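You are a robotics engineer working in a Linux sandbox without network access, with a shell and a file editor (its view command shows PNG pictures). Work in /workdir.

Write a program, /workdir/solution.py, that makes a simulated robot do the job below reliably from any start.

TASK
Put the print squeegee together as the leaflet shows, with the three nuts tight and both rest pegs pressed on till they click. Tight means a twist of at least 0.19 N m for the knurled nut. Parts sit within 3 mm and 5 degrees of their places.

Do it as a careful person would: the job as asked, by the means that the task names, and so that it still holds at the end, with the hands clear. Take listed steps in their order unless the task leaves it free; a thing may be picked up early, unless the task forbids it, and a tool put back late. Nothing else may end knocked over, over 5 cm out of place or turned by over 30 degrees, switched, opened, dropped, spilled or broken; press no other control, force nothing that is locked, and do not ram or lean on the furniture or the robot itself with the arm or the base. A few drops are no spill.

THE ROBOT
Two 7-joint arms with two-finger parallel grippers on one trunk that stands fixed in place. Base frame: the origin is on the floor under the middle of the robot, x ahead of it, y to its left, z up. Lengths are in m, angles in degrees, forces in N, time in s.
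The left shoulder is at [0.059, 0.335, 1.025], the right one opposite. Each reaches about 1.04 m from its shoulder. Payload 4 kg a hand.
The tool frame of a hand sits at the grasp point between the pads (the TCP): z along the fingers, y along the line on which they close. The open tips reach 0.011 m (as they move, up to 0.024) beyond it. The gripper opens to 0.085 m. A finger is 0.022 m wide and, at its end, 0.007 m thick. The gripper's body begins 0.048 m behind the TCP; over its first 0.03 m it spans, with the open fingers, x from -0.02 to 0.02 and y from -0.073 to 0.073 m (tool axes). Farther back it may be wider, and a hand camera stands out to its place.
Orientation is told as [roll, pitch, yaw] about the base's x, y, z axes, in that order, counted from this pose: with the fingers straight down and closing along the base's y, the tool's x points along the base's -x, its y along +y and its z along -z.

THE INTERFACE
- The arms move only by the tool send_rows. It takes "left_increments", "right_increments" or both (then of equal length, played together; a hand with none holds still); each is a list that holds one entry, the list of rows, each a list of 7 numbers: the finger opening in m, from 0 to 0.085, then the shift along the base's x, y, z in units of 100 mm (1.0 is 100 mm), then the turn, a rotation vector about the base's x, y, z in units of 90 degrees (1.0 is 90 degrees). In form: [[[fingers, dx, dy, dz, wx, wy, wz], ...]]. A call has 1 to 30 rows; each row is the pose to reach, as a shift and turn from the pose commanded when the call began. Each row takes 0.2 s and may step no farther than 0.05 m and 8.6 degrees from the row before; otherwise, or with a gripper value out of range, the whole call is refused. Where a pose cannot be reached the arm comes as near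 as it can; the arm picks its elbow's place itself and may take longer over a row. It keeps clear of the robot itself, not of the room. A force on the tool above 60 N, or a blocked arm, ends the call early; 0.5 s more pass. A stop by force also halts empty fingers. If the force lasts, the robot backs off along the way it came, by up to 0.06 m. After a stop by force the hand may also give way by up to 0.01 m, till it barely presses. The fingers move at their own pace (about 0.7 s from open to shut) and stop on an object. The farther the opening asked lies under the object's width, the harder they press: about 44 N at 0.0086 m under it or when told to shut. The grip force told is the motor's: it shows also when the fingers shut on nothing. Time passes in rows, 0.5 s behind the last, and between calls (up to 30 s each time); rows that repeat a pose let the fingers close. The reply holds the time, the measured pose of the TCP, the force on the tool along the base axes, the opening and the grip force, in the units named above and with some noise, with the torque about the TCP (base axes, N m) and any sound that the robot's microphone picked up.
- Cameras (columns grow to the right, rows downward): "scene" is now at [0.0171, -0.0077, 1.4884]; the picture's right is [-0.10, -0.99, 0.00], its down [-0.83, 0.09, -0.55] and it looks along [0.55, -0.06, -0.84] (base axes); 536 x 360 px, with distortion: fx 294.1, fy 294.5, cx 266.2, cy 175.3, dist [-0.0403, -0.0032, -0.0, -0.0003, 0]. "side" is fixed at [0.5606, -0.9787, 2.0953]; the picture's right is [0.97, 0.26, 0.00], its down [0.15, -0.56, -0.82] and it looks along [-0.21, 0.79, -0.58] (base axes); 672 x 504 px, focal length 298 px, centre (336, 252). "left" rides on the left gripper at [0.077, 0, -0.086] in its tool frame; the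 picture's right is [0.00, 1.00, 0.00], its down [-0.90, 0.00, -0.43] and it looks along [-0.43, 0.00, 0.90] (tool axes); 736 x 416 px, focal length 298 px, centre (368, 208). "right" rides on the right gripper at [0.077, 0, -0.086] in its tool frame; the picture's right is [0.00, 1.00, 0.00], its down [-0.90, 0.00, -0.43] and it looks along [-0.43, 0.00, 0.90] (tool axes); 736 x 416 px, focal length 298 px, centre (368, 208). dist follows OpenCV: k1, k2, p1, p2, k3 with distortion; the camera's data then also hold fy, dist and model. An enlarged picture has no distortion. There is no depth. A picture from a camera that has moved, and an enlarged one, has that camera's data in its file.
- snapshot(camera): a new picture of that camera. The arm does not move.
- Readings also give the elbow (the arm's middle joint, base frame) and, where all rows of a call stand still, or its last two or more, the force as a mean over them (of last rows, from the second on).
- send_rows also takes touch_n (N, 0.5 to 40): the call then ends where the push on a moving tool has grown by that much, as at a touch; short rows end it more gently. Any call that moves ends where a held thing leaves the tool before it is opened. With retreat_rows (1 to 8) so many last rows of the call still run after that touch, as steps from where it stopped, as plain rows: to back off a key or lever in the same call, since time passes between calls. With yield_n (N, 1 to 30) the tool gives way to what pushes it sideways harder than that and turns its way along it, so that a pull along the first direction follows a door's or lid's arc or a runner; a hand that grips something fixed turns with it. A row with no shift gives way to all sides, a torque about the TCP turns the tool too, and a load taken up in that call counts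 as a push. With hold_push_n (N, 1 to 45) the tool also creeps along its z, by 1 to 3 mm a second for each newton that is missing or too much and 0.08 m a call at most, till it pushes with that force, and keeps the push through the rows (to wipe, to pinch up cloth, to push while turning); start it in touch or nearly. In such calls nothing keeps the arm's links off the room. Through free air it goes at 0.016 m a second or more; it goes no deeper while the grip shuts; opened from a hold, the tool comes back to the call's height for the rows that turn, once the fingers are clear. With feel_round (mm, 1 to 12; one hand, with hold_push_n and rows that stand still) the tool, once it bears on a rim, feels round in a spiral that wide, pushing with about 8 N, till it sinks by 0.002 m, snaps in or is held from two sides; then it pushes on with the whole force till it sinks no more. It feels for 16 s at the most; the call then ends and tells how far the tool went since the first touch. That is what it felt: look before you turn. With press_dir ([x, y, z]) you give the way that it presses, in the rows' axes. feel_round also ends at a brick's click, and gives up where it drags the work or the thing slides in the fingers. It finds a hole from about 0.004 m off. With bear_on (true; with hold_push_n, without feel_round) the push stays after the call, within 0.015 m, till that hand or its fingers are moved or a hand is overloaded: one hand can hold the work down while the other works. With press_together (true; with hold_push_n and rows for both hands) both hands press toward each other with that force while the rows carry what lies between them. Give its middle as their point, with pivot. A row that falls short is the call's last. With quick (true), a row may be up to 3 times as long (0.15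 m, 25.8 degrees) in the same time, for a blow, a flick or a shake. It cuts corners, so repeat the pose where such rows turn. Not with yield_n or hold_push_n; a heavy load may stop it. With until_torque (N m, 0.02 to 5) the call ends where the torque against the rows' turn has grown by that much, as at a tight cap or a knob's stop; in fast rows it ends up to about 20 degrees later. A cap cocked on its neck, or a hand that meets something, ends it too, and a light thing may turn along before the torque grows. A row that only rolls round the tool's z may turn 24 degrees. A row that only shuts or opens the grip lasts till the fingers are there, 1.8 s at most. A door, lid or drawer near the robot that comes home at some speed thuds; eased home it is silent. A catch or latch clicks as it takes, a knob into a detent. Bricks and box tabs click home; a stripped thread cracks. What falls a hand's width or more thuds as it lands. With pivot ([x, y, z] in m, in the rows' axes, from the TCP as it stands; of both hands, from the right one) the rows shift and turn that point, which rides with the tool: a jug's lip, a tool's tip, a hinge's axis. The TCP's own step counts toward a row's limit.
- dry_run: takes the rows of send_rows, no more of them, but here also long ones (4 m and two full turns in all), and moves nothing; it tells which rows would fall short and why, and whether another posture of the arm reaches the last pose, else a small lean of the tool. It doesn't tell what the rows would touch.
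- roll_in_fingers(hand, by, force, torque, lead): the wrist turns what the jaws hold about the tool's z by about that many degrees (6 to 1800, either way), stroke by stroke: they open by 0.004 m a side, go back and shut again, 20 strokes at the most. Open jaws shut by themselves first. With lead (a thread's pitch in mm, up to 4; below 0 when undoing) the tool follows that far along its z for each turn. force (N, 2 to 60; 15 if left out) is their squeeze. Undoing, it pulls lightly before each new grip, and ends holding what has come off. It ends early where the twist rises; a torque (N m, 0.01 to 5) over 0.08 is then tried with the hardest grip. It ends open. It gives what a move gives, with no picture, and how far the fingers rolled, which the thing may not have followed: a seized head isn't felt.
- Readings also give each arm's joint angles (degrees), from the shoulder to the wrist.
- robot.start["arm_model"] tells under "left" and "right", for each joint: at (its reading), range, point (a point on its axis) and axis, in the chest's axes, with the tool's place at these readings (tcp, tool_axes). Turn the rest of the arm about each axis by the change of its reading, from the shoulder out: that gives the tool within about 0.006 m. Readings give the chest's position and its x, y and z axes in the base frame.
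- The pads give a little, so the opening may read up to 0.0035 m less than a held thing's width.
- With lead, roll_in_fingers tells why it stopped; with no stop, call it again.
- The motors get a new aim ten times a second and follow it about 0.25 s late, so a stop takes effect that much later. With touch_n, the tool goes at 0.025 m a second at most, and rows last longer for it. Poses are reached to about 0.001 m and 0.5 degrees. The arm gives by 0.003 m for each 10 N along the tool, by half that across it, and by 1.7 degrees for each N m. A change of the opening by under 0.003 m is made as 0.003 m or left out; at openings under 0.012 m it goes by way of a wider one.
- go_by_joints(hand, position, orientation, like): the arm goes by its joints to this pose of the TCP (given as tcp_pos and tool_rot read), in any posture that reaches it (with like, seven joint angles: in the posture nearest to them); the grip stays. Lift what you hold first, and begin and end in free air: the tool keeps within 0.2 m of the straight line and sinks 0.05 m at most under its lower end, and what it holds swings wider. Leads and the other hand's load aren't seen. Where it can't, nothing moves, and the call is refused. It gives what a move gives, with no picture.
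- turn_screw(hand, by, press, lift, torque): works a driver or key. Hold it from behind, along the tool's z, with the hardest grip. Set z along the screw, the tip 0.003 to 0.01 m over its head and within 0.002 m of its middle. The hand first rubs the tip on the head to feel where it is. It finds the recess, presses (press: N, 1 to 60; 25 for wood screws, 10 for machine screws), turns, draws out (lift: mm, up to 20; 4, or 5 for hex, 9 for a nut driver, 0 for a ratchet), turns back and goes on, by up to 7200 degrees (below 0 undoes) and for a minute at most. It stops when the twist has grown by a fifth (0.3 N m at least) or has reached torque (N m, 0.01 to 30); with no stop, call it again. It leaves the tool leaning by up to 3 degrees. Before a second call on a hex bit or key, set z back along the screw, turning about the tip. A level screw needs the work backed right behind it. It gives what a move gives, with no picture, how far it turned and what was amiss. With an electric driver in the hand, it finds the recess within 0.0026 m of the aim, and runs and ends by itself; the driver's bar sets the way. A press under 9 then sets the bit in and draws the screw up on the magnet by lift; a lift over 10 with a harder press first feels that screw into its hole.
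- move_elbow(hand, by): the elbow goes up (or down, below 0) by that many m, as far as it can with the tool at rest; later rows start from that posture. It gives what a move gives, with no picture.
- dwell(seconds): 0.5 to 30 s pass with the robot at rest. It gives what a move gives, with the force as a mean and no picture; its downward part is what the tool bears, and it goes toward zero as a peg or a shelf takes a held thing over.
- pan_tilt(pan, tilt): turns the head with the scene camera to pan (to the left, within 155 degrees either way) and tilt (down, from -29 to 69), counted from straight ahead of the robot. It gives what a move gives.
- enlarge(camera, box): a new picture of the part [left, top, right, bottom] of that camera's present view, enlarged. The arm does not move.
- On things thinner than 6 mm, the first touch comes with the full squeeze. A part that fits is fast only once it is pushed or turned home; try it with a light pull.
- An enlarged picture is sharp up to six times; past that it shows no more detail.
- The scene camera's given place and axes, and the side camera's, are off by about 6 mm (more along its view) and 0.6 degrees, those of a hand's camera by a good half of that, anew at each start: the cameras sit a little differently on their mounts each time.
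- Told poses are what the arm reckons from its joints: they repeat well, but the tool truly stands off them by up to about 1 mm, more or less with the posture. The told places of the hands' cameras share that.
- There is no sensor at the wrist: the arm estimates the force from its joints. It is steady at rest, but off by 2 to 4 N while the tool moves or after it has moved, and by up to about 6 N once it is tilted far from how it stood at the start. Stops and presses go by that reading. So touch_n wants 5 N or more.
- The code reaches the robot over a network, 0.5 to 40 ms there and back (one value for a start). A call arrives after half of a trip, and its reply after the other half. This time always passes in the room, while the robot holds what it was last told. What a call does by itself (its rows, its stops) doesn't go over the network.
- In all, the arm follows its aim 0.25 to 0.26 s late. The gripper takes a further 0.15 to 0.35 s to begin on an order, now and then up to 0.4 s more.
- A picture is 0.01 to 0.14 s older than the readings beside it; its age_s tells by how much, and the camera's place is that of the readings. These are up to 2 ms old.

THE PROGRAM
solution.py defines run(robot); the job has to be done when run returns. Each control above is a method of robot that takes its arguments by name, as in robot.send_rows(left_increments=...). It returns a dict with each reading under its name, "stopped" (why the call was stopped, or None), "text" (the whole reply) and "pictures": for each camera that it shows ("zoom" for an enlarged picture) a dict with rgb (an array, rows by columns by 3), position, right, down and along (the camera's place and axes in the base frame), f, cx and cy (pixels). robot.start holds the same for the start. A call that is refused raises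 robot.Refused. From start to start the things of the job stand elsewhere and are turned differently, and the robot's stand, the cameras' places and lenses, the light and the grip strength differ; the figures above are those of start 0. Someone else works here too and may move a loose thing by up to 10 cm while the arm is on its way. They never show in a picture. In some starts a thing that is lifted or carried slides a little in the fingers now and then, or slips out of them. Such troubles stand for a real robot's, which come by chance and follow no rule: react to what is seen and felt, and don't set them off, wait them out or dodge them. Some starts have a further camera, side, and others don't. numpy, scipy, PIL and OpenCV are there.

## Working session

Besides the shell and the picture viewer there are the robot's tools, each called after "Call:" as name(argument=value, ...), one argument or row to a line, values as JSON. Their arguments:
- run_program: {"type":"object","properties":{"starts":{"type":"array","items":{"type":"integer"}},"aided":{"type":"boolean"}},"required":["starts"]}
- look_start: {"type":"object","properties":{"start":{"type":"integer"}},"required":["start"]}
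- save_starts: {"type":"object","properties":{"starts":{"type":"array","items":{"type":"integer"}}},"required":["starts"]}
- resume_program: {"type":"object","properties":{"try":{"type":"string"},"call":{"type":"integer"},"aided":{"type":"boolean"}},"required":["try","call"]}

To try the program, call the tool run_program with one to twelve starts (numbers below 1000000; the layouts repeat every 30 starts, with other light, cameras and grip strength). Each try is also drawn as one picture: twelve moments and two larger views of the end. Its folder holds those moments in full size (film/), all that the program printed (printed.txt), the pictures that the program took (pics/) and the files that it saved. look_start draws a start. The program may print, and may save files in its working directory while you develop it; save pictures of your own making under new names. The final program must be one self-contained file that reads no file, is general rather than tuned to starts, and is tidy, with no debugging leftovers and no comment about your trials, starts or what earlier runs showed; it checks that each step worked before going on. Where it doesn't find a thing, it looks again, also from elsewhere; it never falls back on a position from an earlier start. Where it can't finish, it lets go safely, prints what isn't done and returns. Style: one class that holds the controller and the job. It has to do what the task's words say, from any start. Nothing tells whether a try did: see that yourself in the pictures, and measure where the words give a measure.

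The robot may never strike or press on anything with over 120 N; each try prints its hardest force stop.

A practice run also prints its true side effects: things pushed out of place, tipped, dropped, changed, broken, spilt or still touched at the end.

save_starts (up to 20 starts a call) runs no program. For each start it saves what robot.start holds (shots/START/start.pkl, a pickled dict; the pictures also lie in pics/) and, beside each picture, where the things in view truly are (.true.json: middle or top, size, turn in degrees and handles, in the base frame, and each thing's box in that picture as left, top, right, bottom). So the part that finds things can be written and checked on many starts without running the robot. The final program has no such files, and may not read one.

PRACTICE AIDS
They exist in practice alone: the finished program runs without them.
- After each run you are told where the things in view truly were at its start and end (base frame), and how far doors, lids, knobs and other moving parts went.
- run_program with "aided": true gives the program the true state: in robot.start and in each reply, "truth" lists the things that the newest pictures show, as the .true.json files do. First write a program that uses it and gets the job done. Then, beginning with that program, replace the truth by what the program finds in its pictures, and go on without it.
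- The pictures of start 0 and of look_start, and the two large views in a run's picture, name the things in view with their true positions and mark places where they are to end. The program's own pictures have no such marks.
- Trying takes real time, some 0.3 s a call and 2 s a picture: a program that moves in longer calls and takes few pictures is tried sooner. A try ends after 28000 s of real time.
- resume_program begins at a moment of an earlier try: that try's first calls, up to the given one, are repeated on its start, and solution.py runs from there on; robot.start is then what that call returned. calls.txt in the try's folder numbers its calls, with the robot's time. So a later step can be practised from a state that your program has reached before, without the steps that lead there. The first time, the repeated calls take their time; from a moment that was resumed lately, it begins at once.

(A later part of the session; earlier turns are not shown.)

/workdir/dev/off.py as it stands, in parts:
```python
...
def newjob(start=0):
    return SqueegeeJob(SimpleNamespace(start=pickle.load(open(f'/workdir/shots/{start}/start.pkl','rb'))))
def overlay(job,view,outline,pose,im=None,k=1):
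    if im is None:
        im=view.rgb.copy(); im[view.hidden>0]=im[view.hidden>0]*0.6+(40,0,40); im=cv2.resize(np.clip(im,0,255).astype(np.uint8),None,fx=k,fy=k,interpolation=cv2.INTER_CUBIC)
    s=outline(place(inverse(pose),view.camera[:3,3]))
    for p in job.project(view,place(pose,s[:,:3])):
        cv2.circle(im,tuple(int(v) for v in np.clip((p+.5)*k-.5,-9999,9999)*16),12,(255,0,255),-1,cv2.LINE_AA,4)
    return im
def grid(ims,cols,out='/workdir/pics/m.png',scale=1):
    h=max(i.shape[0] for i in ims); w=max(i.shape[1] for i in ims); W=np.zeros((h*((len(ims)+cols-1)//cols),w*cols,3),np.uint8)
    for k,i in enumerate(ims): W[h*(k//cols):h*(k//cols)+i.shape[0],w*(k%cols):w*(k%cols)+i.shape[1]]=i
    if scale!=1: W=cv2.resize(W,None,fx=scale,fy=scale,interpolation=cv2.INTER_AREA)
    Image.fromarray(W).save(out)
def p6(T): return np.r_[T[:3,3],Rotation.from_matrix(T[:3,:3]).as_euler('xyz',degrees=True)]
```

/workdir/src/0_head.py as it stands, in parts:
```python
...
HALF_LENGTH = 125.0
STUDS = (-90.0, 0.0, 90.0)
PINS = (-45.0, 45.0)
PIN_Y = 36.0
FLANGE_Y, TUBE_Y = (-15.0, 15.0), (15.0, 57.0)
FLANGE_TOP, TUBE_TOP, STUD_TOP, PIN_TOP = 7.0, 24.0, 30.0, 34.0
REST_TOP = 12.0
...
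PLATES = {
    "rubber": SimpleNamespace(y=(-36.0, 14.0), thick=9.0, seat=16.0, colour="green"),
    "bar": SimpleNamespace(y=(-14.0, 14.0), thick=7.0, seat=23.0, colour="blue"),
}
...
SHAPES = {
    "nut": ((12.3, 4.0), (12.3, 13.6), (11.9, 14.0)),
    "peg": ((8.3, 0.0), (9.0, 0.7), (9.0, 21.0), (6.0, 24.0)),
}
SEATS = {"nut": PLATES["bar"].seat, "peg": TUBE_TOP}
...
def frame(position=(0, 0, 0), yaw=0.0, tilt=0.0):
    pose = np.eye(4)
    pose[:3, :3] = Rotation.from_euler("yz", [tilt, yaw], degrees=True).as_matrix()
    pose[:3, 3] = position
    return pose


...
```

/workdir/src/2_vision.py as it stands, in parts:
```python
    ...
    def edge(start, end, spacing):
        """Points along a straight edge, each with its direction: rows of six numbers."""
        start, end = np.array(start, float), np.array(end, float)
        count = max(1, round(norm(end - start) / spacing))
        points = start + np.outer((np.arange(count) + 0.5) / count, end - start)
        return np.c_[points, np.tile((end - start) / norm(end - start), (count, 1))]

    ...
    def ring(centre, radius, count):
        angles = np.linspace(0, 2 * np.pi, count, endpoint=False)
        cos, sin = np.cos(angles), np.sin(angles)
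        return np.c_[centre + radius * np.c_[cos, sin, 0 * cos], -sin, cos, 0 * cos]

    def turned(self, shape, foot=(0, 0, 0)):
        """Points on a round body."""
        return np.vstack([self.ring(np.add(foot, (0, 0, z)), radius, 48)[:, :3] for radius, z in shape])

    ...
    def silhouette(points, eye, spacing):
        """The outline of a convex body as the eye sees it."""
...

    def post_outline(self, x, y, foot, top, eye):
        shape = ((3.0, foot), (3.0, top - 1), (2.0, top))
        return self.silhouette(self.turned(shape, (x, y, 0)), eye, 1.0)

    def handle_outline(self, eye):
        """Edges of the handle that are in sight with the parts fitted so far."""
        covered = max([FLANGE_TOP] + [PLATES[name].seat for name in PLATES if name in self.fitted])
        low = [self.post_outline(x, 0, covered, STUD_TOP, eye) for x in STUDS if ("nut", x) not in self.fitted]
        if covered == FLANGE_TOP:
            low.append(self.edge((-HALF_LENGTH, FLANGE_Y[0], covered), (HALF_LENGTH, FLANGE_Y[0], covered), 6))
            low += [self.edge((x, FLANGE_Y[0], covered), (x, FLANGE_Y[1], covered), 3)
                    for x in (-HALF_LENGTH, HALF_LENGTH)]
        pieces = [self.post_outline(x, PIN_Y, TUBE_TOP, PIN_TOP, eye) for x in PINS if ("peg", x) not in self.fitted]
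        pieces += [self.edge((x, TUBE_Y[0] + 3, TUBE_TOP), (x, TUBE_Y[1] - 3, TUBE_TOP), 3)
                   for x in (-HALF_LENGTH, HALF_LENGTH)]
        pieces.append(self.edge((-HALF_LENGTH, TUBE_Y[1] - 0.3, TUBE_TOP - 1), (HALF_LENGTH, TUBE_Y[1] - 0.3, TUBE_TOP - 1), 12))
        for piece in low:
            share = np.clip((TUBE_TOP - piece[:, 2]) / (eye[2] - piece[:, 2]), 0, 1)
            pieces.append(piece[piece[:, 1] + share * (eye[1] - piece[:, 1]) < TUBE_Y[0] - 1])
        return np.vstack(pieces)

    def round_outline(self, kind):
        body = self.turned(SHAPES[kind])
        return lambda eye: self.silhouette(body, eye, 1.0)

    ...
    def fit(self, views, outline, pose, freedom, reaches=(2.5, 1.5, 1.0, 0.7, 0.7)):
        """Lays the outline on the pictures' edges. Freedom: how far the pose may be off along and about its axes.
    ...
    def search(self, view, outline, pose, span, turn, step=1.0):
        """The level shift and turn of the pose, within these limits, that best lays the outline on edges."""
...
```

View /workdir/pics/m.png

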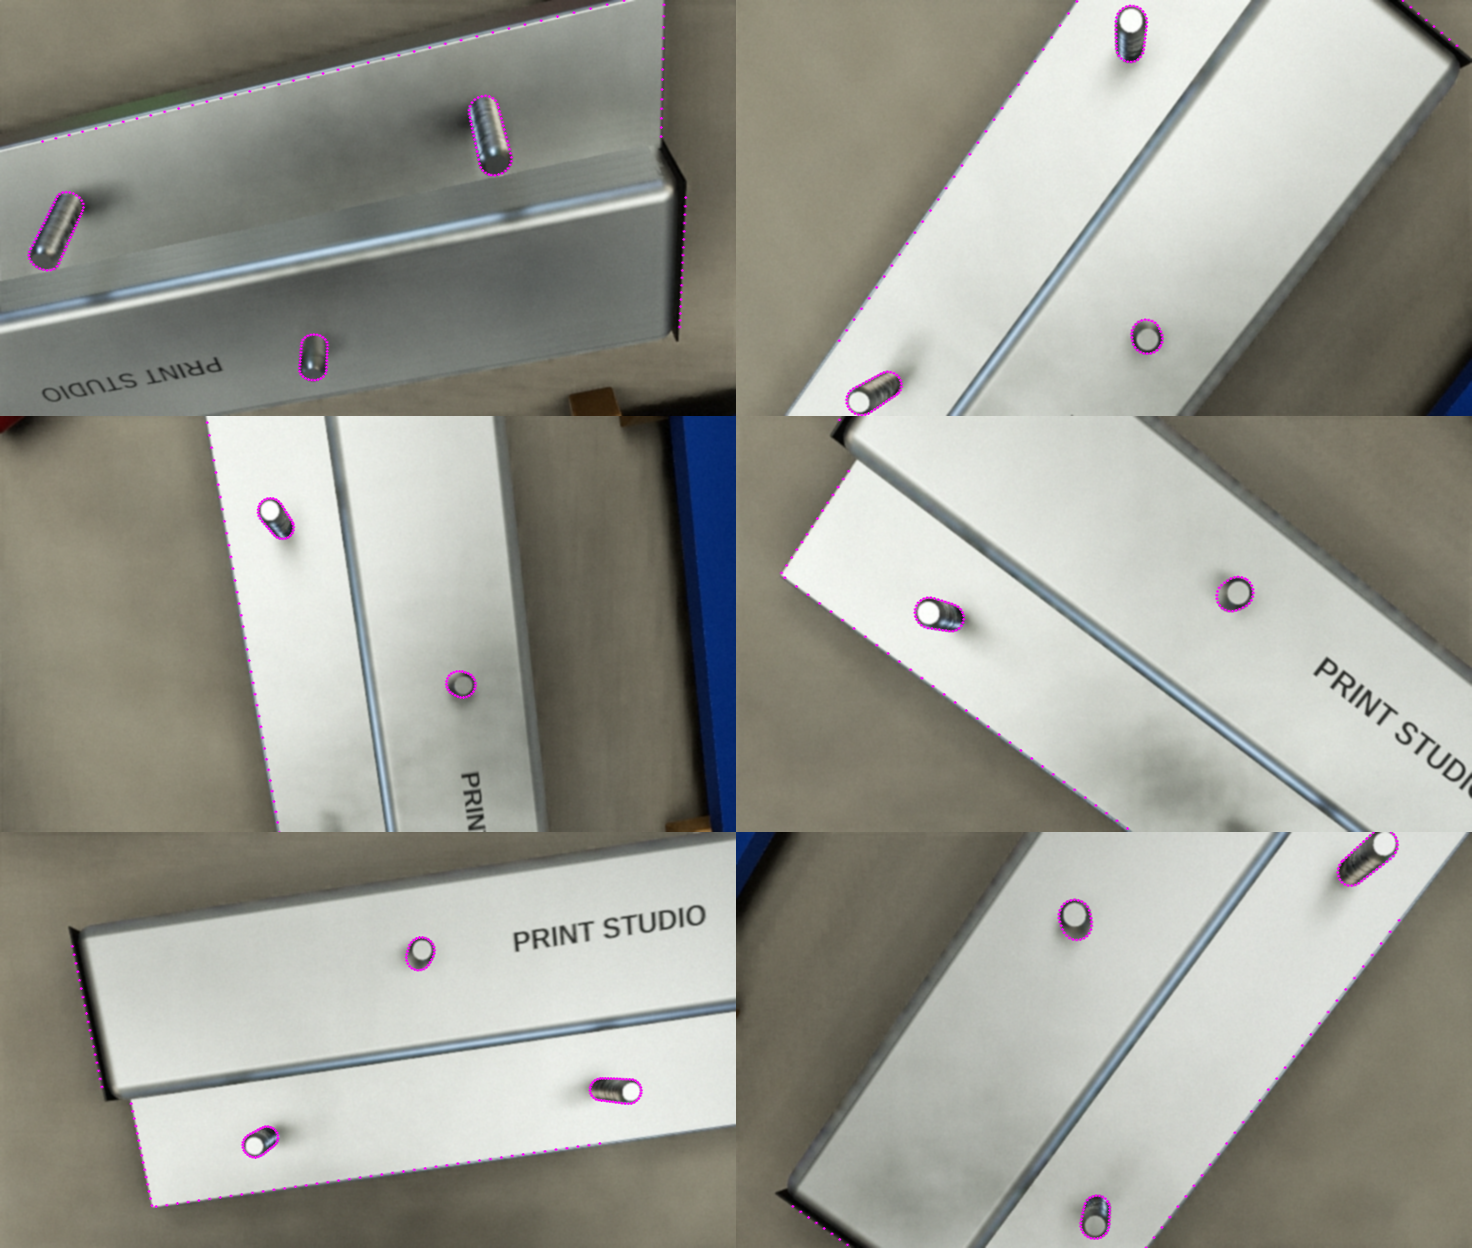

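```bash
cd /workdir; python3 - <<'EOF'
p='src/0_head.py'; s=open(p).read()
s=s.replace('PIN_Y = 36.0','PIN_Y = 38.0').replace('(-15.0, 15.0), (15.0, 57.0)','(-15.0, 16.0), (16.0, 57.0)').replace('= 7.0, 24.0, 30.0, 34.0','= 8.0, 24.0, 30.0, 34.0').replace('seat=16.0','seat=17.0').replace('seat=23.0','seat=24.0')
open(p,'w').write(s)
p='src/2_vision.py'; s=open(p).read()
i=s.index('    def post_outline'); j=s.index('    def round_outline')
s=s[:i]+'''    def post_outline(self, x, y, foot, top, eye):
        shape = ((2.9, foot), (2.9, top - 1.3), (1.8, top))
        return self.silhouette(self.turned(shape, (x, y, 0)), eye, 0.8)

    def handle_outline(self, eye):
        """Edges of the handle that are in sight with the parts fitted so far."""
        covered = max([FLANGE_TOP] + [PLATES[name].seat for name in PLATES if name in self.fitted])
        pieces = [self.post_outline(x, PIN_Y, TUBE_TOP, PIN_TOP, eye) for x in PINS if ("peg", x) not in self.fitted]
        pieces += [self.edge((x, TUBE_Y[0] + 2, TUBE_TOP), (x, TUBE_Y[1] - 3, TUBE_TOP), 3)
                   for x in (-HALF_LENGTH - 0.4, HALF_LENGTH + 0.4)]
        low = [self.post_outline(x, 0, covered, STUD_TOP, eye) for x in STUDS if ("nut", x) not in self.fitted]
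        low += [self.ring((x, 0, SEATS["nut"] + SHAPES["nut"][1][1]), SHAPES["nut"][1][0], 32)
                for x in STUDS if ("nut", x) in self.fitted]
        if covered == FLANGE_TOP:
            end, front = HALF_LENGTH - 0.4, FLANGE_Y[0] + 0.5
            low.append(self.edge((-end, front, covered), (end, front, covered), 6))
            low += [self.edge((x, front, covered), (x, FLANGE_Y[1], covered), 3) for x in (-end, end)]
        for piece in low:
            share = np.clip((TUBE_TOP - piece[:, 2]) / (eye[2] - piece[:, 2]), 0, 1)
            pieces.append(piece[piece[:, 1] + share * (eye[1] - piece[:, 1]) < TUBE_Y[0] - 1])
        return np.vstack(pieces)

'''+s[j:]
open(p,'w').write(s)
EOF
cat > dev/geo4.py <<'EOF'
exec(open('dev/off.py').read())
R='runs/008_start13'; log=[(t,SimpleNamespace(**v)) for t,v in pickle.load(open(R+'/log.pkl','rb'))]
job=newjob(13); job.__dict__.update(pickle.load(open(R+'/state.pkl','rb')))
ims=[]
for t,v in log:
    if t=='handle': continue
    o=job.round_outline(t); g=job.parts[t+' 0']
    if t=='peg': g=g@frame((0,0,12),0,2)@frame((0,0,-12))
    p=job.search(v,o,g,3,0,.5); p,q=job.fit([v],o,p,(2,2,2,0,0,0) if t=='nut' else (2,2,2,5,3,0))
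    print(t,p6(p),q); ims.append(overlay(job,v,o,p)[:,130:610])
grid(ims,4,scale=.8)
EOF
python3 dev/geo4.py
```

```text
nut [ 604.04 -237.96  740.      0.     -0.   -127.  ] 0.015145468870564619
nut [ 607.99 -242.99  739.96    0.     -0.   -127.  ] 0.012990266208122617
nut [ 604.81 -240.98  740.      0.      0.   -127.  ] 0.006634745084630848
nut [ 607.97 -236.93  739.96    0.     -0.   -127.  ] 0.012704350833970514
nut [ 606.63 -238.21  740.06    0.     -0.   -127.  ] 0.014862178399527665
peg [ 457.09  -50.29  749.05 -179.82   87.87 -110.01] 1.0
peg [ 456.61  -50.45  749.22 -179.95   87.99 -110.  ] 1.0
peg [ 457.4   -49.99  749.28 -179.85   88.13 -109.99] 1.0
peg [ 456.93  -49.8   749.06  179.87   88.05 -110.  ] 0.994192499072861
peg [ 457.65  -49.87  749.17 -179.88   87.79 -110.01] 1.0
```

View /workdir/pics/m.png

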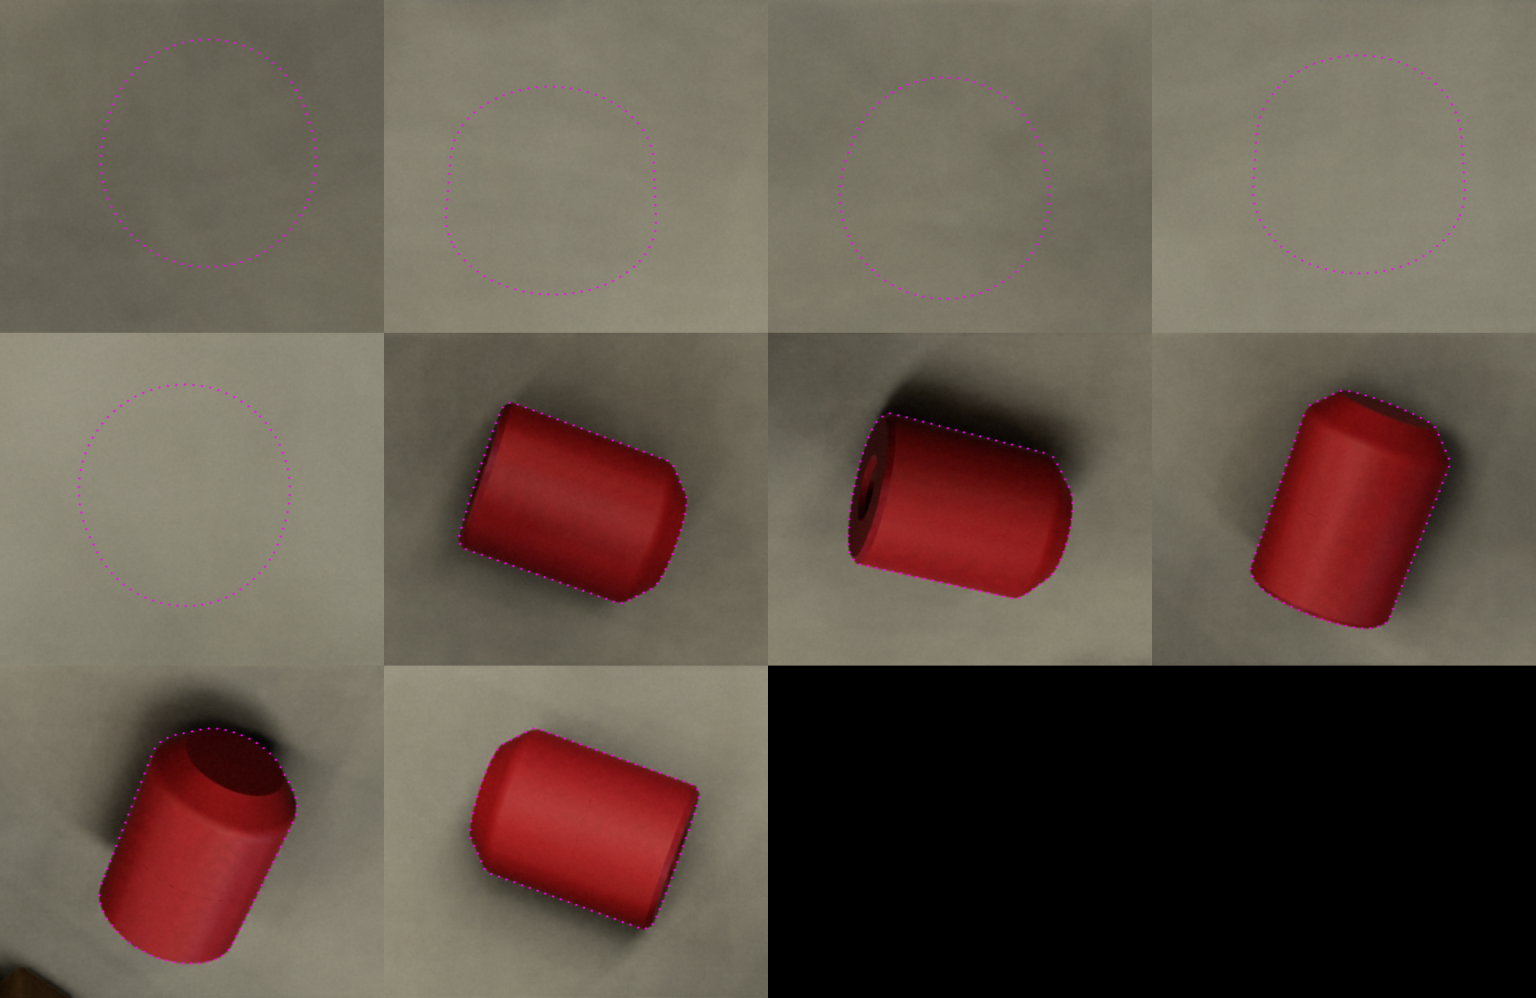

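```bash
cd /workdir && ls . src dev && wc -l src/*.py dev/*.py && cat src/0_head.py src/1_motion.py
```

```text
.:
__pycache__
dev
pics
runs
shots
solution.py
src
start0

dev:
ba1.py
base.py
e1.py
e2.py
e3.py
e4.py
e5.py
e6.py
geo1.py
geo2.py
geo3.py
geo4.py
mk.sh
mont.py
off.py
t1.py
t2.py
tail.py

src:
0_head.py
1_motion.py
2_vision.py
3_plan.py
4_find.py
  103 src/0_head.py
  128 src/1_motion.py
  249 src/2_vision.py
  145 src/3_plan.py
   46 src/4_find.py
   56 dev/ba1.py
   44 dev/base.py
   27 dev/e1.py
   25 dev/e2.py
   12 dev/e3.py
   29 dev/e4.py
   23 dev/e5.py
   13 dev/e6.py
   18 dev/geo1.py
   17 dev/geo2.py
   41 dev/geo3.py
   11 dev/geo4.py
   12 dev/mont.py
   22 dev/off.py
   32 dev/t1.py
    4 dev/t2.py
   24 dev/tail.py
 1081 total
"""Puts the print squeegee together: rubber, clamp bar, three knurled nuts, two rest pegs.

Lengths are in mm and angles in degrees. A pose is a 4 x 4 matrix in the base frame.
The handle, the rubber and the bar have their x along the row of studs or holes, with the
middle one at the origin, and their y toward the handle's tube. Their z counts from the table
(handle) or from the top face (rubber, bar). A nut's or peg's z is its axis, from the open end.
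"""
import itertools
from types import SimpleNamespace

import cv2
import numpy as np
from scipy.optimize import least_squares
from scipy.spatial.transform import Rotation

HANDS = ("left", "right")
SIDE = {"left": 1, "right": -1}
FINGERS_DOWN = np.diag([-1.0, 1.0, -1.0, 1.0])
WIDE_OPEN = 85.0
UPPER_ARM, FOREARM, WRIST_BEHIND_TCP = 421.0, 314.0, 309.0

HALF_LENGTH = 125.0
STUDS = (-90.0, 0.0, 90.0)
PINS = (-45.0, 45.0)
PIN_Y = 38.0
FLANGE_Y, TUBE_Y = (-15.0, 16.0), (16.0, 57.0)
FLANGE_TOP, TUBE_TOP, STUD_TOP, PIN_TOP = 8.0, 24.0, 30.0, 34.0
REST_TOP = 12.0
HOLE_RADIUS = 3.5
PLATES = {
    "rubber": SimpleNamespace(y=(-36.0, 14.0), thick=9.0, seat=17.0, colour="green"),
    "bar": SimpleNamespace(y=(-14.0, 14.0), thick=7.0, seat=24.0, colour="blue"),
}
# Round parts, as (radius, height) pairs.
SHAPES = {
    "nut": ((12.3, 4.0), (12.3, 13.6), (11.9, 14.0)),
    "peg": ((8.3, 0.0), (9.0, 0.7), (9.0, 21.0), (6.0, 24.0)),
}
SEATS = {"nut": PLATES["bar"].seat, "peg": TUBE_TOP}
# Things that stay where they are, as boxes in their own frames.
FIXTURES = {
    "rest of rubber": [((-66, 66), (-41, 19), (0, REST_TOP))],
    "rest of bar": [((-66, 66), (-22, 22), (0, REST_TOP))],
    "leaflet": [((-210, 210), (0, 120), (0, 282))],
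}
LEAFLET_LEAN = 20.0
# Range of hue, and least saturation, against the table's grey.
COLOURS = {
    "green": (95, 165, 0.14),
    "blue": (200, 250, 0.42),
    "red": (335, 16, 0.42),
    "brass": (28, 64, 0.33),
}


def frame(position=(0, 0, 0), yaw=0.0, tilt=0.0):
    pose = np.eye(4)
    pose[:3, :3] = Rotation.from_euler("yz", [tilt, yaw], degrees=True).as_matrix()
    pose[:3, 3] = position
    return pose


def stance(position, yaw, tilt=0.0):
    """Pose of a hand whose jaws close level; a positive tilt raises its camera."""
    return frame(position, yaw, tilt) @ FINGERS_DOWN


def nudge(change):
    """Pose from a shift and a rotation vector, six numbers in all."""
    pose = frame(change[:3])
    pose[:3, :3] = Rotation.from_rotvec(change[3:], degrees=True).as_matrix()
    return pose


def difference(start, goal):
    """Shift and rotation vector, in the base's axes, from one pose to another."""
    turn = Rotation.from_matrix(goal[:3, :3] @ start[:3, :3].T)
    return goal[:3, 3] - start[:3, 3], turn.as_rotvec(degrees=True)


def place(pose, points):
    return np.asarray(points, float) @ pose[:3, :3].T + pose[:3, 3]


def raised(pose, height):
    return frame((0, 0, height)) @ pose


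def heading(pose):
    return float(np.degrees(np.arctan2(-pose[0, 1], pose[1, 1])))


def lean(pose):
    return float(np.degrees(np.arccos(np.clip(pose[2, 2], -1, 1))))


def corners(xs, ys, zs):
    return np.array(list(itertools.product(xs, ys, zs)), float)


inverse, norm = np.linalg.inv, np.linalg.norm


class SqueegeeJob:
    def __init__(self, robot):
        self.robot = robot
        self.now = dict(robot.start)
        self.jaws = {hand: WIDE_OPEN for hand in HANDS}
        self.lens = {hand: robot.start["pictures"][hand] for hand in HANDS}
        self.mount = {hand: inverse(self.pose(hand)) @ self.told_camera(self.lens[hand]) for hand in HANDS}
        self.mount_error = {hand: np.eye(4) for hand in HANDS}
        self.shoulder = {
            hand: 1000 * (np.array(robot.start["arm_model"][hand]["point"][1]) @ np.array(robot.start["chest axes"])
                          + robot.start["chest position"])
            for hand in HANDS
        }
        self.held = {hand: None for hand in HANDS}
        self.table = None
        self.parts = {}
        self.fitted = []

    # ---------------------------------------------------------------- moving

    def ask(self, control, **arguments):
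        reply = getattr(self.robot, control)(**arguments)
        self.now.update(reply)
        return reply

    def pose(self, hand):
        pose = frame(1000 * np.array(self.now[hand + "_tcp_pos"]))
        pose[:3, :3] = Rotation.from_euler("xyz", self.now[hand + "_tool_rot"], degrees=True).as_matrix()
        return pose @ FINGERS_DOWN

    def opening(self, hand):
        return 1000 * self.now[hand + "_gripper_width"]

    def rows(self, hand, steps):
        """Rows for a list of (shift, rotation vector) steps."""
        return {hand + "_increments": [[
            [self.jaws[hand] / 1000, *(float(v) / 100 for v in shift), *(float(v) / 90 for v in turn)]
            for shift, turn in steps
        ]]}

    def send(self, hand, steps, **options):
        return self.ask("send_rows", **self.rows(hand, steps), **options)

    def arm_shape(self, hand, pose):
        """The arm's stretch from shoulder to wrist, and the wrist's bend and roll, with the elbow out."""
        span = pose[:3, 3] - WRIST_BEHIND_TCP * pose[:3, 2] - self.shoulder[hand]
        stretch = norm(span)
        ahead = span / stretch
        left = np.array([-ahead[1], ahead[0], 0]) / norm(ahead[:2])
        along = (UPPER_ARM ** 2 - FOREARM ** 2 + stretch ** 2) / (2 * stretch)
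        aside = np.sqrt(max(UPPER_ARM ** 2 - along ** 2, 0))
        forearm = span - along * ahead - aside * (0.6 * np.cross(ahead, left) + 0.8 * SIDE[hand] * left)
        x, y, z = forearm @ pose[:3, :3] / norm(forearm)
        return stretch, np.degrees(np.arccos(z)), np.degrees(np.arctan2(y, x))

    def strain(self, hand, pose):
        """Above zero where the pose is out of the arm's comfortable reach; in mm or degrees."""
        stretch, bend, roll = self.arm_shape(hand, pose)
        return max(stretch - 712, 330 - stretch, bend - 110, 20 - bend, abs(roll) - 168)

    def line(self, hand, start, goal, pace=30.0, turn_pace=7.5):
        """Evenly spaced poses up to the goal, turning the way round that the wrist allows."""
        roll = self.arm_shape(hand, goal)[2] - self.arm_shape(hand, start)[2]
        yaw = (heading(goal) - heading(start) - roll + 180) % 360 - 180 + roll
        shift = goal[:3, 3] - start[:3, 3]
        rest = difference(start, frame(yaw=-yaw) @ goal)[1]
        count = max(1, int(np.ceil(max(norm(shift) / pace, np.hypot(yaw, norm(rest) * 1.1) / turn_pace))))
        poses = []
        for share in np.arange(1, count + 1) / count:
            pose = frame(yaw=share * yaw) @ nudge(np.r_[0, 0, 0, share * rest]) @ start
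            pose[:3, 3] = start[:3, 3] + share * shift
            poses.append(pose)
        return poses

    def follow(self, hand, poses, **options):
        """Plays the poses one to a row. Tells whether the hand got to the last."""
        for first in range(0, len(poses), 20):
            before = poses[first - 1] if first else self.pose(hand)
            steps = [difference(before, pose) for pose in poses[first:first + 20]]
            if first + 20 >= len(poses):
                steps.append(steps[-1])
            if self.send(hand, steps, **options)["stopped"]:
                return False
        return self.is_at(hand, poses[-1])

    def is_at(self, hand, pose):
        shift, turn = difference(self.pose(hand), pose)
        return norm(shift) < 3 and norm(turn) < 1.5

    def move(self, hand, goal, pace=30.0, **options):
        return self.follow(hand, self.line(hand, self.pose(hand), goal, pace), **options)

    def settle(self, hand, goal):
        """Brings the hand as near to the goal as the arm's steps of 1 mm and 0.5 degrees allow."""
        for _ in range(4):
            shift, turn = difference(self.pose(hand), goal)
            if norm(shift) > 30 or norm(turn) > 7:
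                self.move(hand, goal)
                continue
            shift = np.where(np.abs(shift) > 0.55, np.round(shift), 0)
            turn = np.where(np.abs(turn) > 0.3, np.round(2 * turn) / 2, 0)
            if not shift.any() and not turn.any():
                break
            count = int(norm(shift) // 8) + 1
            self.send(hand, [(shift * min(i / count, 1), turn * min(i / count, 1)) for i in range(1, count + 2)])
        return self.is_at(hand, goal)

    def lift(self, hand, height, pace=12.0, **options):
        """Goes straight up, or down if the height is below zero."""
        count = int(np.clip(np.ceil(abs(height) / pace), 1, 29))
        steps = [((0, 0, height * min(i / count, 1)), (0, 0, 0)) for i in range(1, count + 2)]
        return self.send(hand, steps, **options)

    def lower_to(self, hand, height, force=8.0, pace=2.0):
        """Sinks till the TCP is at that height or something is felt. Returns the height it is short by."""
        self.lift(hand, height - self.pose(hand)[2, 3], pace, touch_n=force)
        return self.pose(hand)[2, 3] - height

    def set_jaws(self, hand, opening):
        self.jaws[hand] = float(np.clip(opening, 0, WIDE_OPEN))
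        self.send(hand, [((0, 0, 0), (0, 0, 0))] * 2)
        return self.opening(hand)

    @staticmethod
    def tip_reach(opening):
        """How far the fingertips stand beyond the TCP at this opening."""
        return np.sqrt(57.5 ** 2 - (opening / 2 - 5.5) ** 2) - 33.1
```

```bash
cd /workdir && cat src/2_vision.py
```

```text
    # ---------------------------------------------------------------- pictures

    @staticmethod
    def told_camera(picture):
        pose = frame(1000 * np.array(picture["position"]))
        pose[:3, :3] = Rotation.from_matrix(np.c_[picture["right"], picture["down"], picture["along"]]).as_matrix()
        return pose

    def make_view(self, picture, hand=None):
        told = self.told_camera(picture)
        view = SimpleNamespace(
            rgb=cv2.GaussianBlur(picture["rgb"].astype(np.float32), (0, 0), 0.7),
            told=told,
            camera=told @ self.mount_error[hand] if hand else told,
            f=picture["f"],
            centre=np.array([picture["cx"], picture["cy"]]) - 0.5,
            hidden=np.zeros(picture["rgb"].shape[:2], np.uint8),
        )
        if hand:
            self.hide(view, self.pose(hand), self.finger_boxes(self.opening(hand)))
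        return view

    def expected_view(self, hand, pose):
        """The view, without a picture, that the hand's camera has with the hand at this pose."""
        lens = self.lens[hand]
        return SimpleNamespace(camera=pose @ self.mount[hand] @ self.mount_error[hand], f=lens["f"],
                               centre=np.array([lens["cx"], lens["cy"]]) - 0.5,
                               hidden=np.zeros(lens["rgb"].shape[:2], np.uint8))

    def hide(self, view, pose, boxes):
        """Marks what these convex bodies, given by their corners, cover in the picture."""
        for box in boxes:
            pixels = np.clip(self.project(view, place(pose, box)), -2e4, 2e4)
            cv2.fillConvexPoly(view.hidden, cv2.convexHull(pixels.astype(np.int32)), 1)

    def look(self, hand, points=None):
        """A picture from the hand's camera, enlarged round the given points."""
        if points is not None:
            whole = self.expected_view(hand, self.pose(hand))
            box = self.zoom_box(self.project(whole, points), np.array(whole.hidden.shape[::-1]))
            if box:
                return self.make_view(self.ask("enlarge", camera=hand, box=box)["pictures"]["zoom"], hand)
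        return self.make_view(self.ask("snapshot", camera=hand)["pictures"][hand], hand)

    @staticmethod
    def zoom_box(pixels, size):
        pixels = np.clip(pixels, 0, size)
        share = max(np.max(np.ptp(pixels, axis=0) / size), 1 / 6)
        if share > 0.9:
            return None
        half = share * size / 2
        middle = np.clip((pixels.min(0) + pixels.max(0)) / 2, half, size - half)
        return [int(round(v)) for v in (*(middle - half), *(middle + half))]

    @staticmethod
    def project(view, points):
        local = (np.asarray(points, float) - view.camera[:3, 3]) @ view.camera[:3, :3]
        return local[..., :2] / np.maximum(local[..., 2:], 1.0) * view.f + view.centre

    @staticmethod
    def on_level(view, pixels, height):
        """Where the rays through these pixels meet a level plane."""
        pixels = np.asarray(pixels, float)
        rays = np.concatenate([(pixels - view.centre) / view.f, np.ones_like(pixels[..., :1])], -1)
        rays = rays @ view.camera[:3, :3].T
        eye = view.camera[:3, 3]
        return eye + rays * (height - eye[2]) / np.minimum(rays[..., 2:], -1e-3)

    @staticmethod
    def sample(image, pixels):
        grid = pixels.reshape(-1, pixels.shape[-2], 2).astype(np.float32)
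        values = cv2.remap(image, grid, None, cv2.INTER_LINEAR, borderMode=cv2.BORDER_REPLICATE)
        return values.reshape(*pixels.shape[:-1], *image.shape[2:])

    def in_sight(self, view, pixels):
        inside = np.all((pixels > 2) & (pixels < np.array(view.hidden.shape[::-1]) - 3), axis=-1)
        return inside & (self.sample(view.hidden, pixels) == 0)

    # ---------------------------------------------------------------- outlines of the parts

    @staticmethod
    def edge(start, end, spacing):
        """Points along a straight edge, each with its direction: rows of six numbers."""
        start, end = np.array(start, float), np.array(end, float)
        count = max(1, round(norm(end - start) / spacing))
        points = start + np.outer((np.arange(count) + 0.5) / count, end - start)
        return np.c_[points, np.tile((end - start) / norm(end - start), (count, 1))]

    @staticmethod
    def ring(centre, radius, count):
        angles = np.linspace(0, 2 * np.pi, count, endpoint=False)
        cos, sin = np.cos(angles), np.sin(angles)
        return np.c_[centre + radius * np.c_[cos, sin, 0 * cos], -sin, cos, 0 * cos]

    def turned(self, shape, foot=(0, 0, 0)):
        """Points on a round body."""
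        return np.vstack([self.ring(np.add(foot, (0, 0, z)), radius, 48)[:, :3] for radius, z in shape])

    @staticmethod
    def silhouette(points, eye, spacing):
        """The outline of a convex body as the eye sees it."""
        ahead = points.mean(0) - eye
        axes = np.linalg.svd(ahead[None])[2][1:]
        flat = (points - eye) @ axes.T / ((points - eye) @ ahead)[:, None] * (ahead @ ahead)
        order = cv2.convexHull(flat.astype(np.float32), returnPoints=False).ravel()
        order = np.r_[order, order[0]]
        along = np.r_[0, np.cumsum(norm(np.diff(flat[order], axis=0), axis=1))]
        stops = np.arange(spacing / 2, along[-1], spacing)
        behind, before = (np.stack([np.interp((stops + step) % along[-1], along, column)
                                    for column in points[order].T], 1) for step in (-0.25, 0.25))
        return np.c_[(before + behind) / 2, (before - behind) / norm(before - behind, axis=1, keepdims=True)]

    def plate_outline(self, name):
        near, far = PLATES[name].y
        pieces = [self.ring((x, 0, 0), HOLE_RADIUS, 24) for x in STUDS]
        pieces += [self.edge((-HALF_LENGTH, y, 0), (HALF_LENGTH, y, 0), 6) for y in (near, far)]
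        pieces += [self.edge((x, near + 2, 0), (x, far - 2, 0), 3) for x in (-HALF_LENGTH, HALF_LENGTH)]
        return lambda eye: np.vstack(pieces)

    def post_outline(self, x, y, foot, top, eye):
        shape = ((2.9, foot), (2.9, top - 1.3), (1.8, top))
        return self.silhouette(self.turned(shape, (x, y, 0)), eye, 0.8)

    def handle_outline(self, eye):
        """Edges of the handle that are in sight with the parts fitted so far."""
        covered = max([FLANGE_TOP] + [PLATES[name].seat for name in PLATES if name in self.fitted])
        pieces = [self.post_outline(x, PIN_Y, TUBE_TOP, PIN_TOP, eye) for x in PINS if ("peg", x) not in self.fitted]
        pieces += [self.edge((x, TUBE_Y[0] + 2, TUBE_TOP), (x, TUBE_Y[1] - 3, TUBE_TOP), 3)
                   for x in (-HALF_LENGTH - 0.4, HALF_LENGTH + 0.4)]
        low = [self.post_outline(x, 0, covered, STUD_TOP, eye) for x in STUDS if ("nut", x) not in self.fitted]
        low += [self.ring((x, 0, SEATS["nut"] + SHAPES["nut"][1][1]), SHAPES["nut"][1][0], 32)
                for x in STUDS if ("nut", x) in self.fitted]
        if covered == FLANGE_TOP:
            end, front = HALF_LENGTH - 0.4, FLANGE_Y[0] + 0.5
            low.append(self.edge((-end, front, covered), (end, front, covered), 6))
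            low += [self.edge((x, front, covered), (x, FLANGE_Y[1], covered), 3) for x in (-end, end)]
        for piece in low:
            share = np.clip((TUBE_TOP - piece[:, 2]) / (eye[2] - piece[:, 2]), 0, 1)
            pieces.append(piece[piece[:, 1] + share * (eye[1] - piece[:, 1]) < TUBE_Y[0] - 1])
        return np.vstack(pieces)

    def round_outline(self, kind):
        body = self.turned(SHAPES[kind])
        return lambda eye: self.silhouette(body, eye, 1.0)

    # ---------------------------------------------------------------- fitting outlines to pictures

    def find_edges(self, view, outline, pose, reach):
        """For each visible point of the outline: its normal, and how far off the picture's edge lies along it."""
        eye = place(inverse(pose), view.camera[:3, 3])
        samples = outline(eye)
        points, tangents = samples[:, :3], samples[:, 3:]
        normals = np.cross(points - eye, tangents)
        normals /= norm(normals, axis=1, keepdims=True)
        pixel = np.median(place(inverse(view.camera) @ pose, points)[:, 2]) / view.f
        step = max(pixel / 2, 0.06)
        count = int(max(reach, 1.5 * pixel) / step) + 2
        offsets = step * np.arange(-count, count + 1)
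        lines = points[:, None] + offsets[:, None] * normals[:, None]
        profile = sum(self.sample(view.rgb, self.project(view, place(pose, lines + side * tangents[:, None])))
                      for side in (-0.3, 0, 0.3)) / 3
        slope = norm(profile[:, 2:] - profile[:, :-2], axis=2) * max(pixel, 0.2) / (2 * step)
        peaks = (slope[:, 1:-1] >= slope[:, 2:]) & (slope[:, 1:-1] > slope[:, :-2])
        merit = peaks * slope[:, 1:-1] * np.exp(-(offsets[2:-2] / offsets[-1]) ** 2)
        best, rows = merit.argmax(1) + 1, np.arange(len(points))
        left, top, right = (slope[rows, best + i] for i in (-1, 0, 1))
        gaps = offsets[best + 1] + step * np.clip((right - left) / (2 * (2 * top - left - right) + 1e-6), -1, 1)
        weights = np.clip((merit.max(1) - 3) / 12, 0, 1)
        seen = self.in_sight(view, self.project(view, place(pose, lines[:, [0, count, -1]]))).all(1)
        return points[seen], normals[seen], gaps[seen], weights[seen], np.full(seen.sum(), max(pixel, 0.35))

    def fit(self, views, outline, pose, freedom, reaches=(2.5, 1.5, 1.0, 0.7, 0.7)):
        """Lays the outline on the pictures' edges. Freedom: how far the pose may be off along and about its axes.

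        Returns the pose and the share of the outline that lies on an edge.
        """
        total = np.zeros(6)
        prior = np.diag(1 / np.maximum(freedom, 1e-3) ** 2)
        for reach in reaches:
            found = [self.find_edges(view, outline, pose @ nudge(total), reach) for view in views]
            points, normals, gaps, weights, slack = (np.concatenate(column) for column in zip(*found))
            if len(points) < 20:
                return pose, 0.0
            slopes = np.c_[normals, np.radians(np.cross(points, normals))]
            change = np.zeros(6)
            for _ in range(5):
                trust = weights / (1 + ((gaps - slopes @ change) / np.maximum(reach / 3, slack / 2)) ** 2) ** 2
                weighted = slopes.T * trust / 0.6 ** 2
                change = np.linalg.solve(weighted @ slopes + prior, weighted @ gaps - prior @ total)
            total += change
        return pose @ nudge(total), float(np.mean(weights * (np.abs(gaps - slopes @ change) < slack)))

    def search(self, view, outline, pose, span, turn, step=1.0):
        """The level shift and turn of the pose, within these limits, that best lays the outline on edges."""
        samples = outline(place(inverse(pose), view.camera[:3, 3]))
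        samples = samples[::len(samples) // 250 + 1]
        points, tangents = place(pose, samples[:, :3]), samples[:, 3:] @ pose[:3, :3].T
        along = self.project(view, points + 0.1 * tangents) - self.project(view, points)
        down, right = (along / norm(along, axis=1, keepdims=True) * (-1, 1)).T
        blur = max(0.5, 0.5 * step * view.f / place(inverse(view.camera), pose[:3, 3])[2])
        image = cv2.GaussianBlur(view.rgb, (0, 0), blur)
        dx, dy = (cv2.Sobel(image, cv2.CV_32F, *order) * max(blur, 1) / 8 for order in ((1, 0), (0, 1)))
        tensor = np.dstack([(dx * dx).sum(2), (dx * dy).sum(2), (dy * dy).sum(2)]) * (view.hidden == 0)[..., None]
        tensor[[0, -1]] = tensor[:, [0, -1]] = 0
        across = np.stack([right ** 2, 2 * right * down, down ** 2], 1)
        lengthwise = np.stack([down ** 2, -2 * right * down, right ** 2], 1)
        grid = np.arange(-span, span + step / 2, step)
        shifts = corners(grid, grid, [0])
        size = np.max(norm(points - points.mean(0), axis=1))
        best = (-np.inf, pose)
        for yaw in np.linspace(-turn, turn, 2 * int(np.radians(turn) * size / step) + 1):
            spin = frame(pose[:3, 3], yaw) @ frame(-pose[:3, 3])
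            values = self.sample(tensor, self.project(view, place(spin, points) + shifts[:, None]))
            strength = [np.sqrt(np.abs((values * weights).sum(2))) for weights in (across, lengthwise)]
            scores = np.tanh(np.maximum(strength[0] - strength[1], 0) / 15).mean(1)
            if scores.max() > best[0]:
                best = (scores.max(), frame(shifts[scores.argmax()]) @ spin @ pose)
        return best[1]

    # ---------------------------------------------------------------- colours

    @staticmethod
    def balanced(rgb):
        """The picture scaled so that its commonest grey, the table's, reads 1."""
        pixels = rgb[::4, ::4].reshape(-1, 3)
        top = pixels.max(1)
        grey = pixels[(top > 60) & (top < 250) & (pixels.min(1) > 0.68 * top)]
        return rgb / (np.median(grey, axis=0) if len(grey) > 50 else np.float32(170))

    def colour_mask(self, rgb, colour):
        low, high, least = COLOURS[colour]
        hue, saturation, value = cv2.split(cv2.cvtColor(self.balanced(rgb), cv2.COLOR_RGB2HSV))
        return ((hue - low) % 360 <= (high - low) % 360) & (saturation > least) & (saturation * value > 0.11)

    def patches(self, view, colour, height):
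        """Patches of a colour, measured on the level plane at that height."""
        mask = (self.colour_mask(view.rgb, colour) & (view.hidden == 0)).astype(np.uint8)
        found = []
        for contour in cv2.findContours(mask, cv2.RETR_EXTERNAL, cv2.CHAIN_APPROX_NONE)[0]:
            if cv2.contourArea(contour) < 12:
                continue
            rim = self.on_level(view, contour[:, 0], height)[:, :2].astype(np.float32)
            middle, (length, width), yaw = cv2.minAreaRect(rim)
            if width > length:
                length, width, yaw = width, length, yaw + 90
            found.append(SimpleNamespace(middle=np.array([*middle, height]), length=length, width=width, yaw=yaw,
                                         area=cv2.contourArea(rim), contour=contour))
        return found
```

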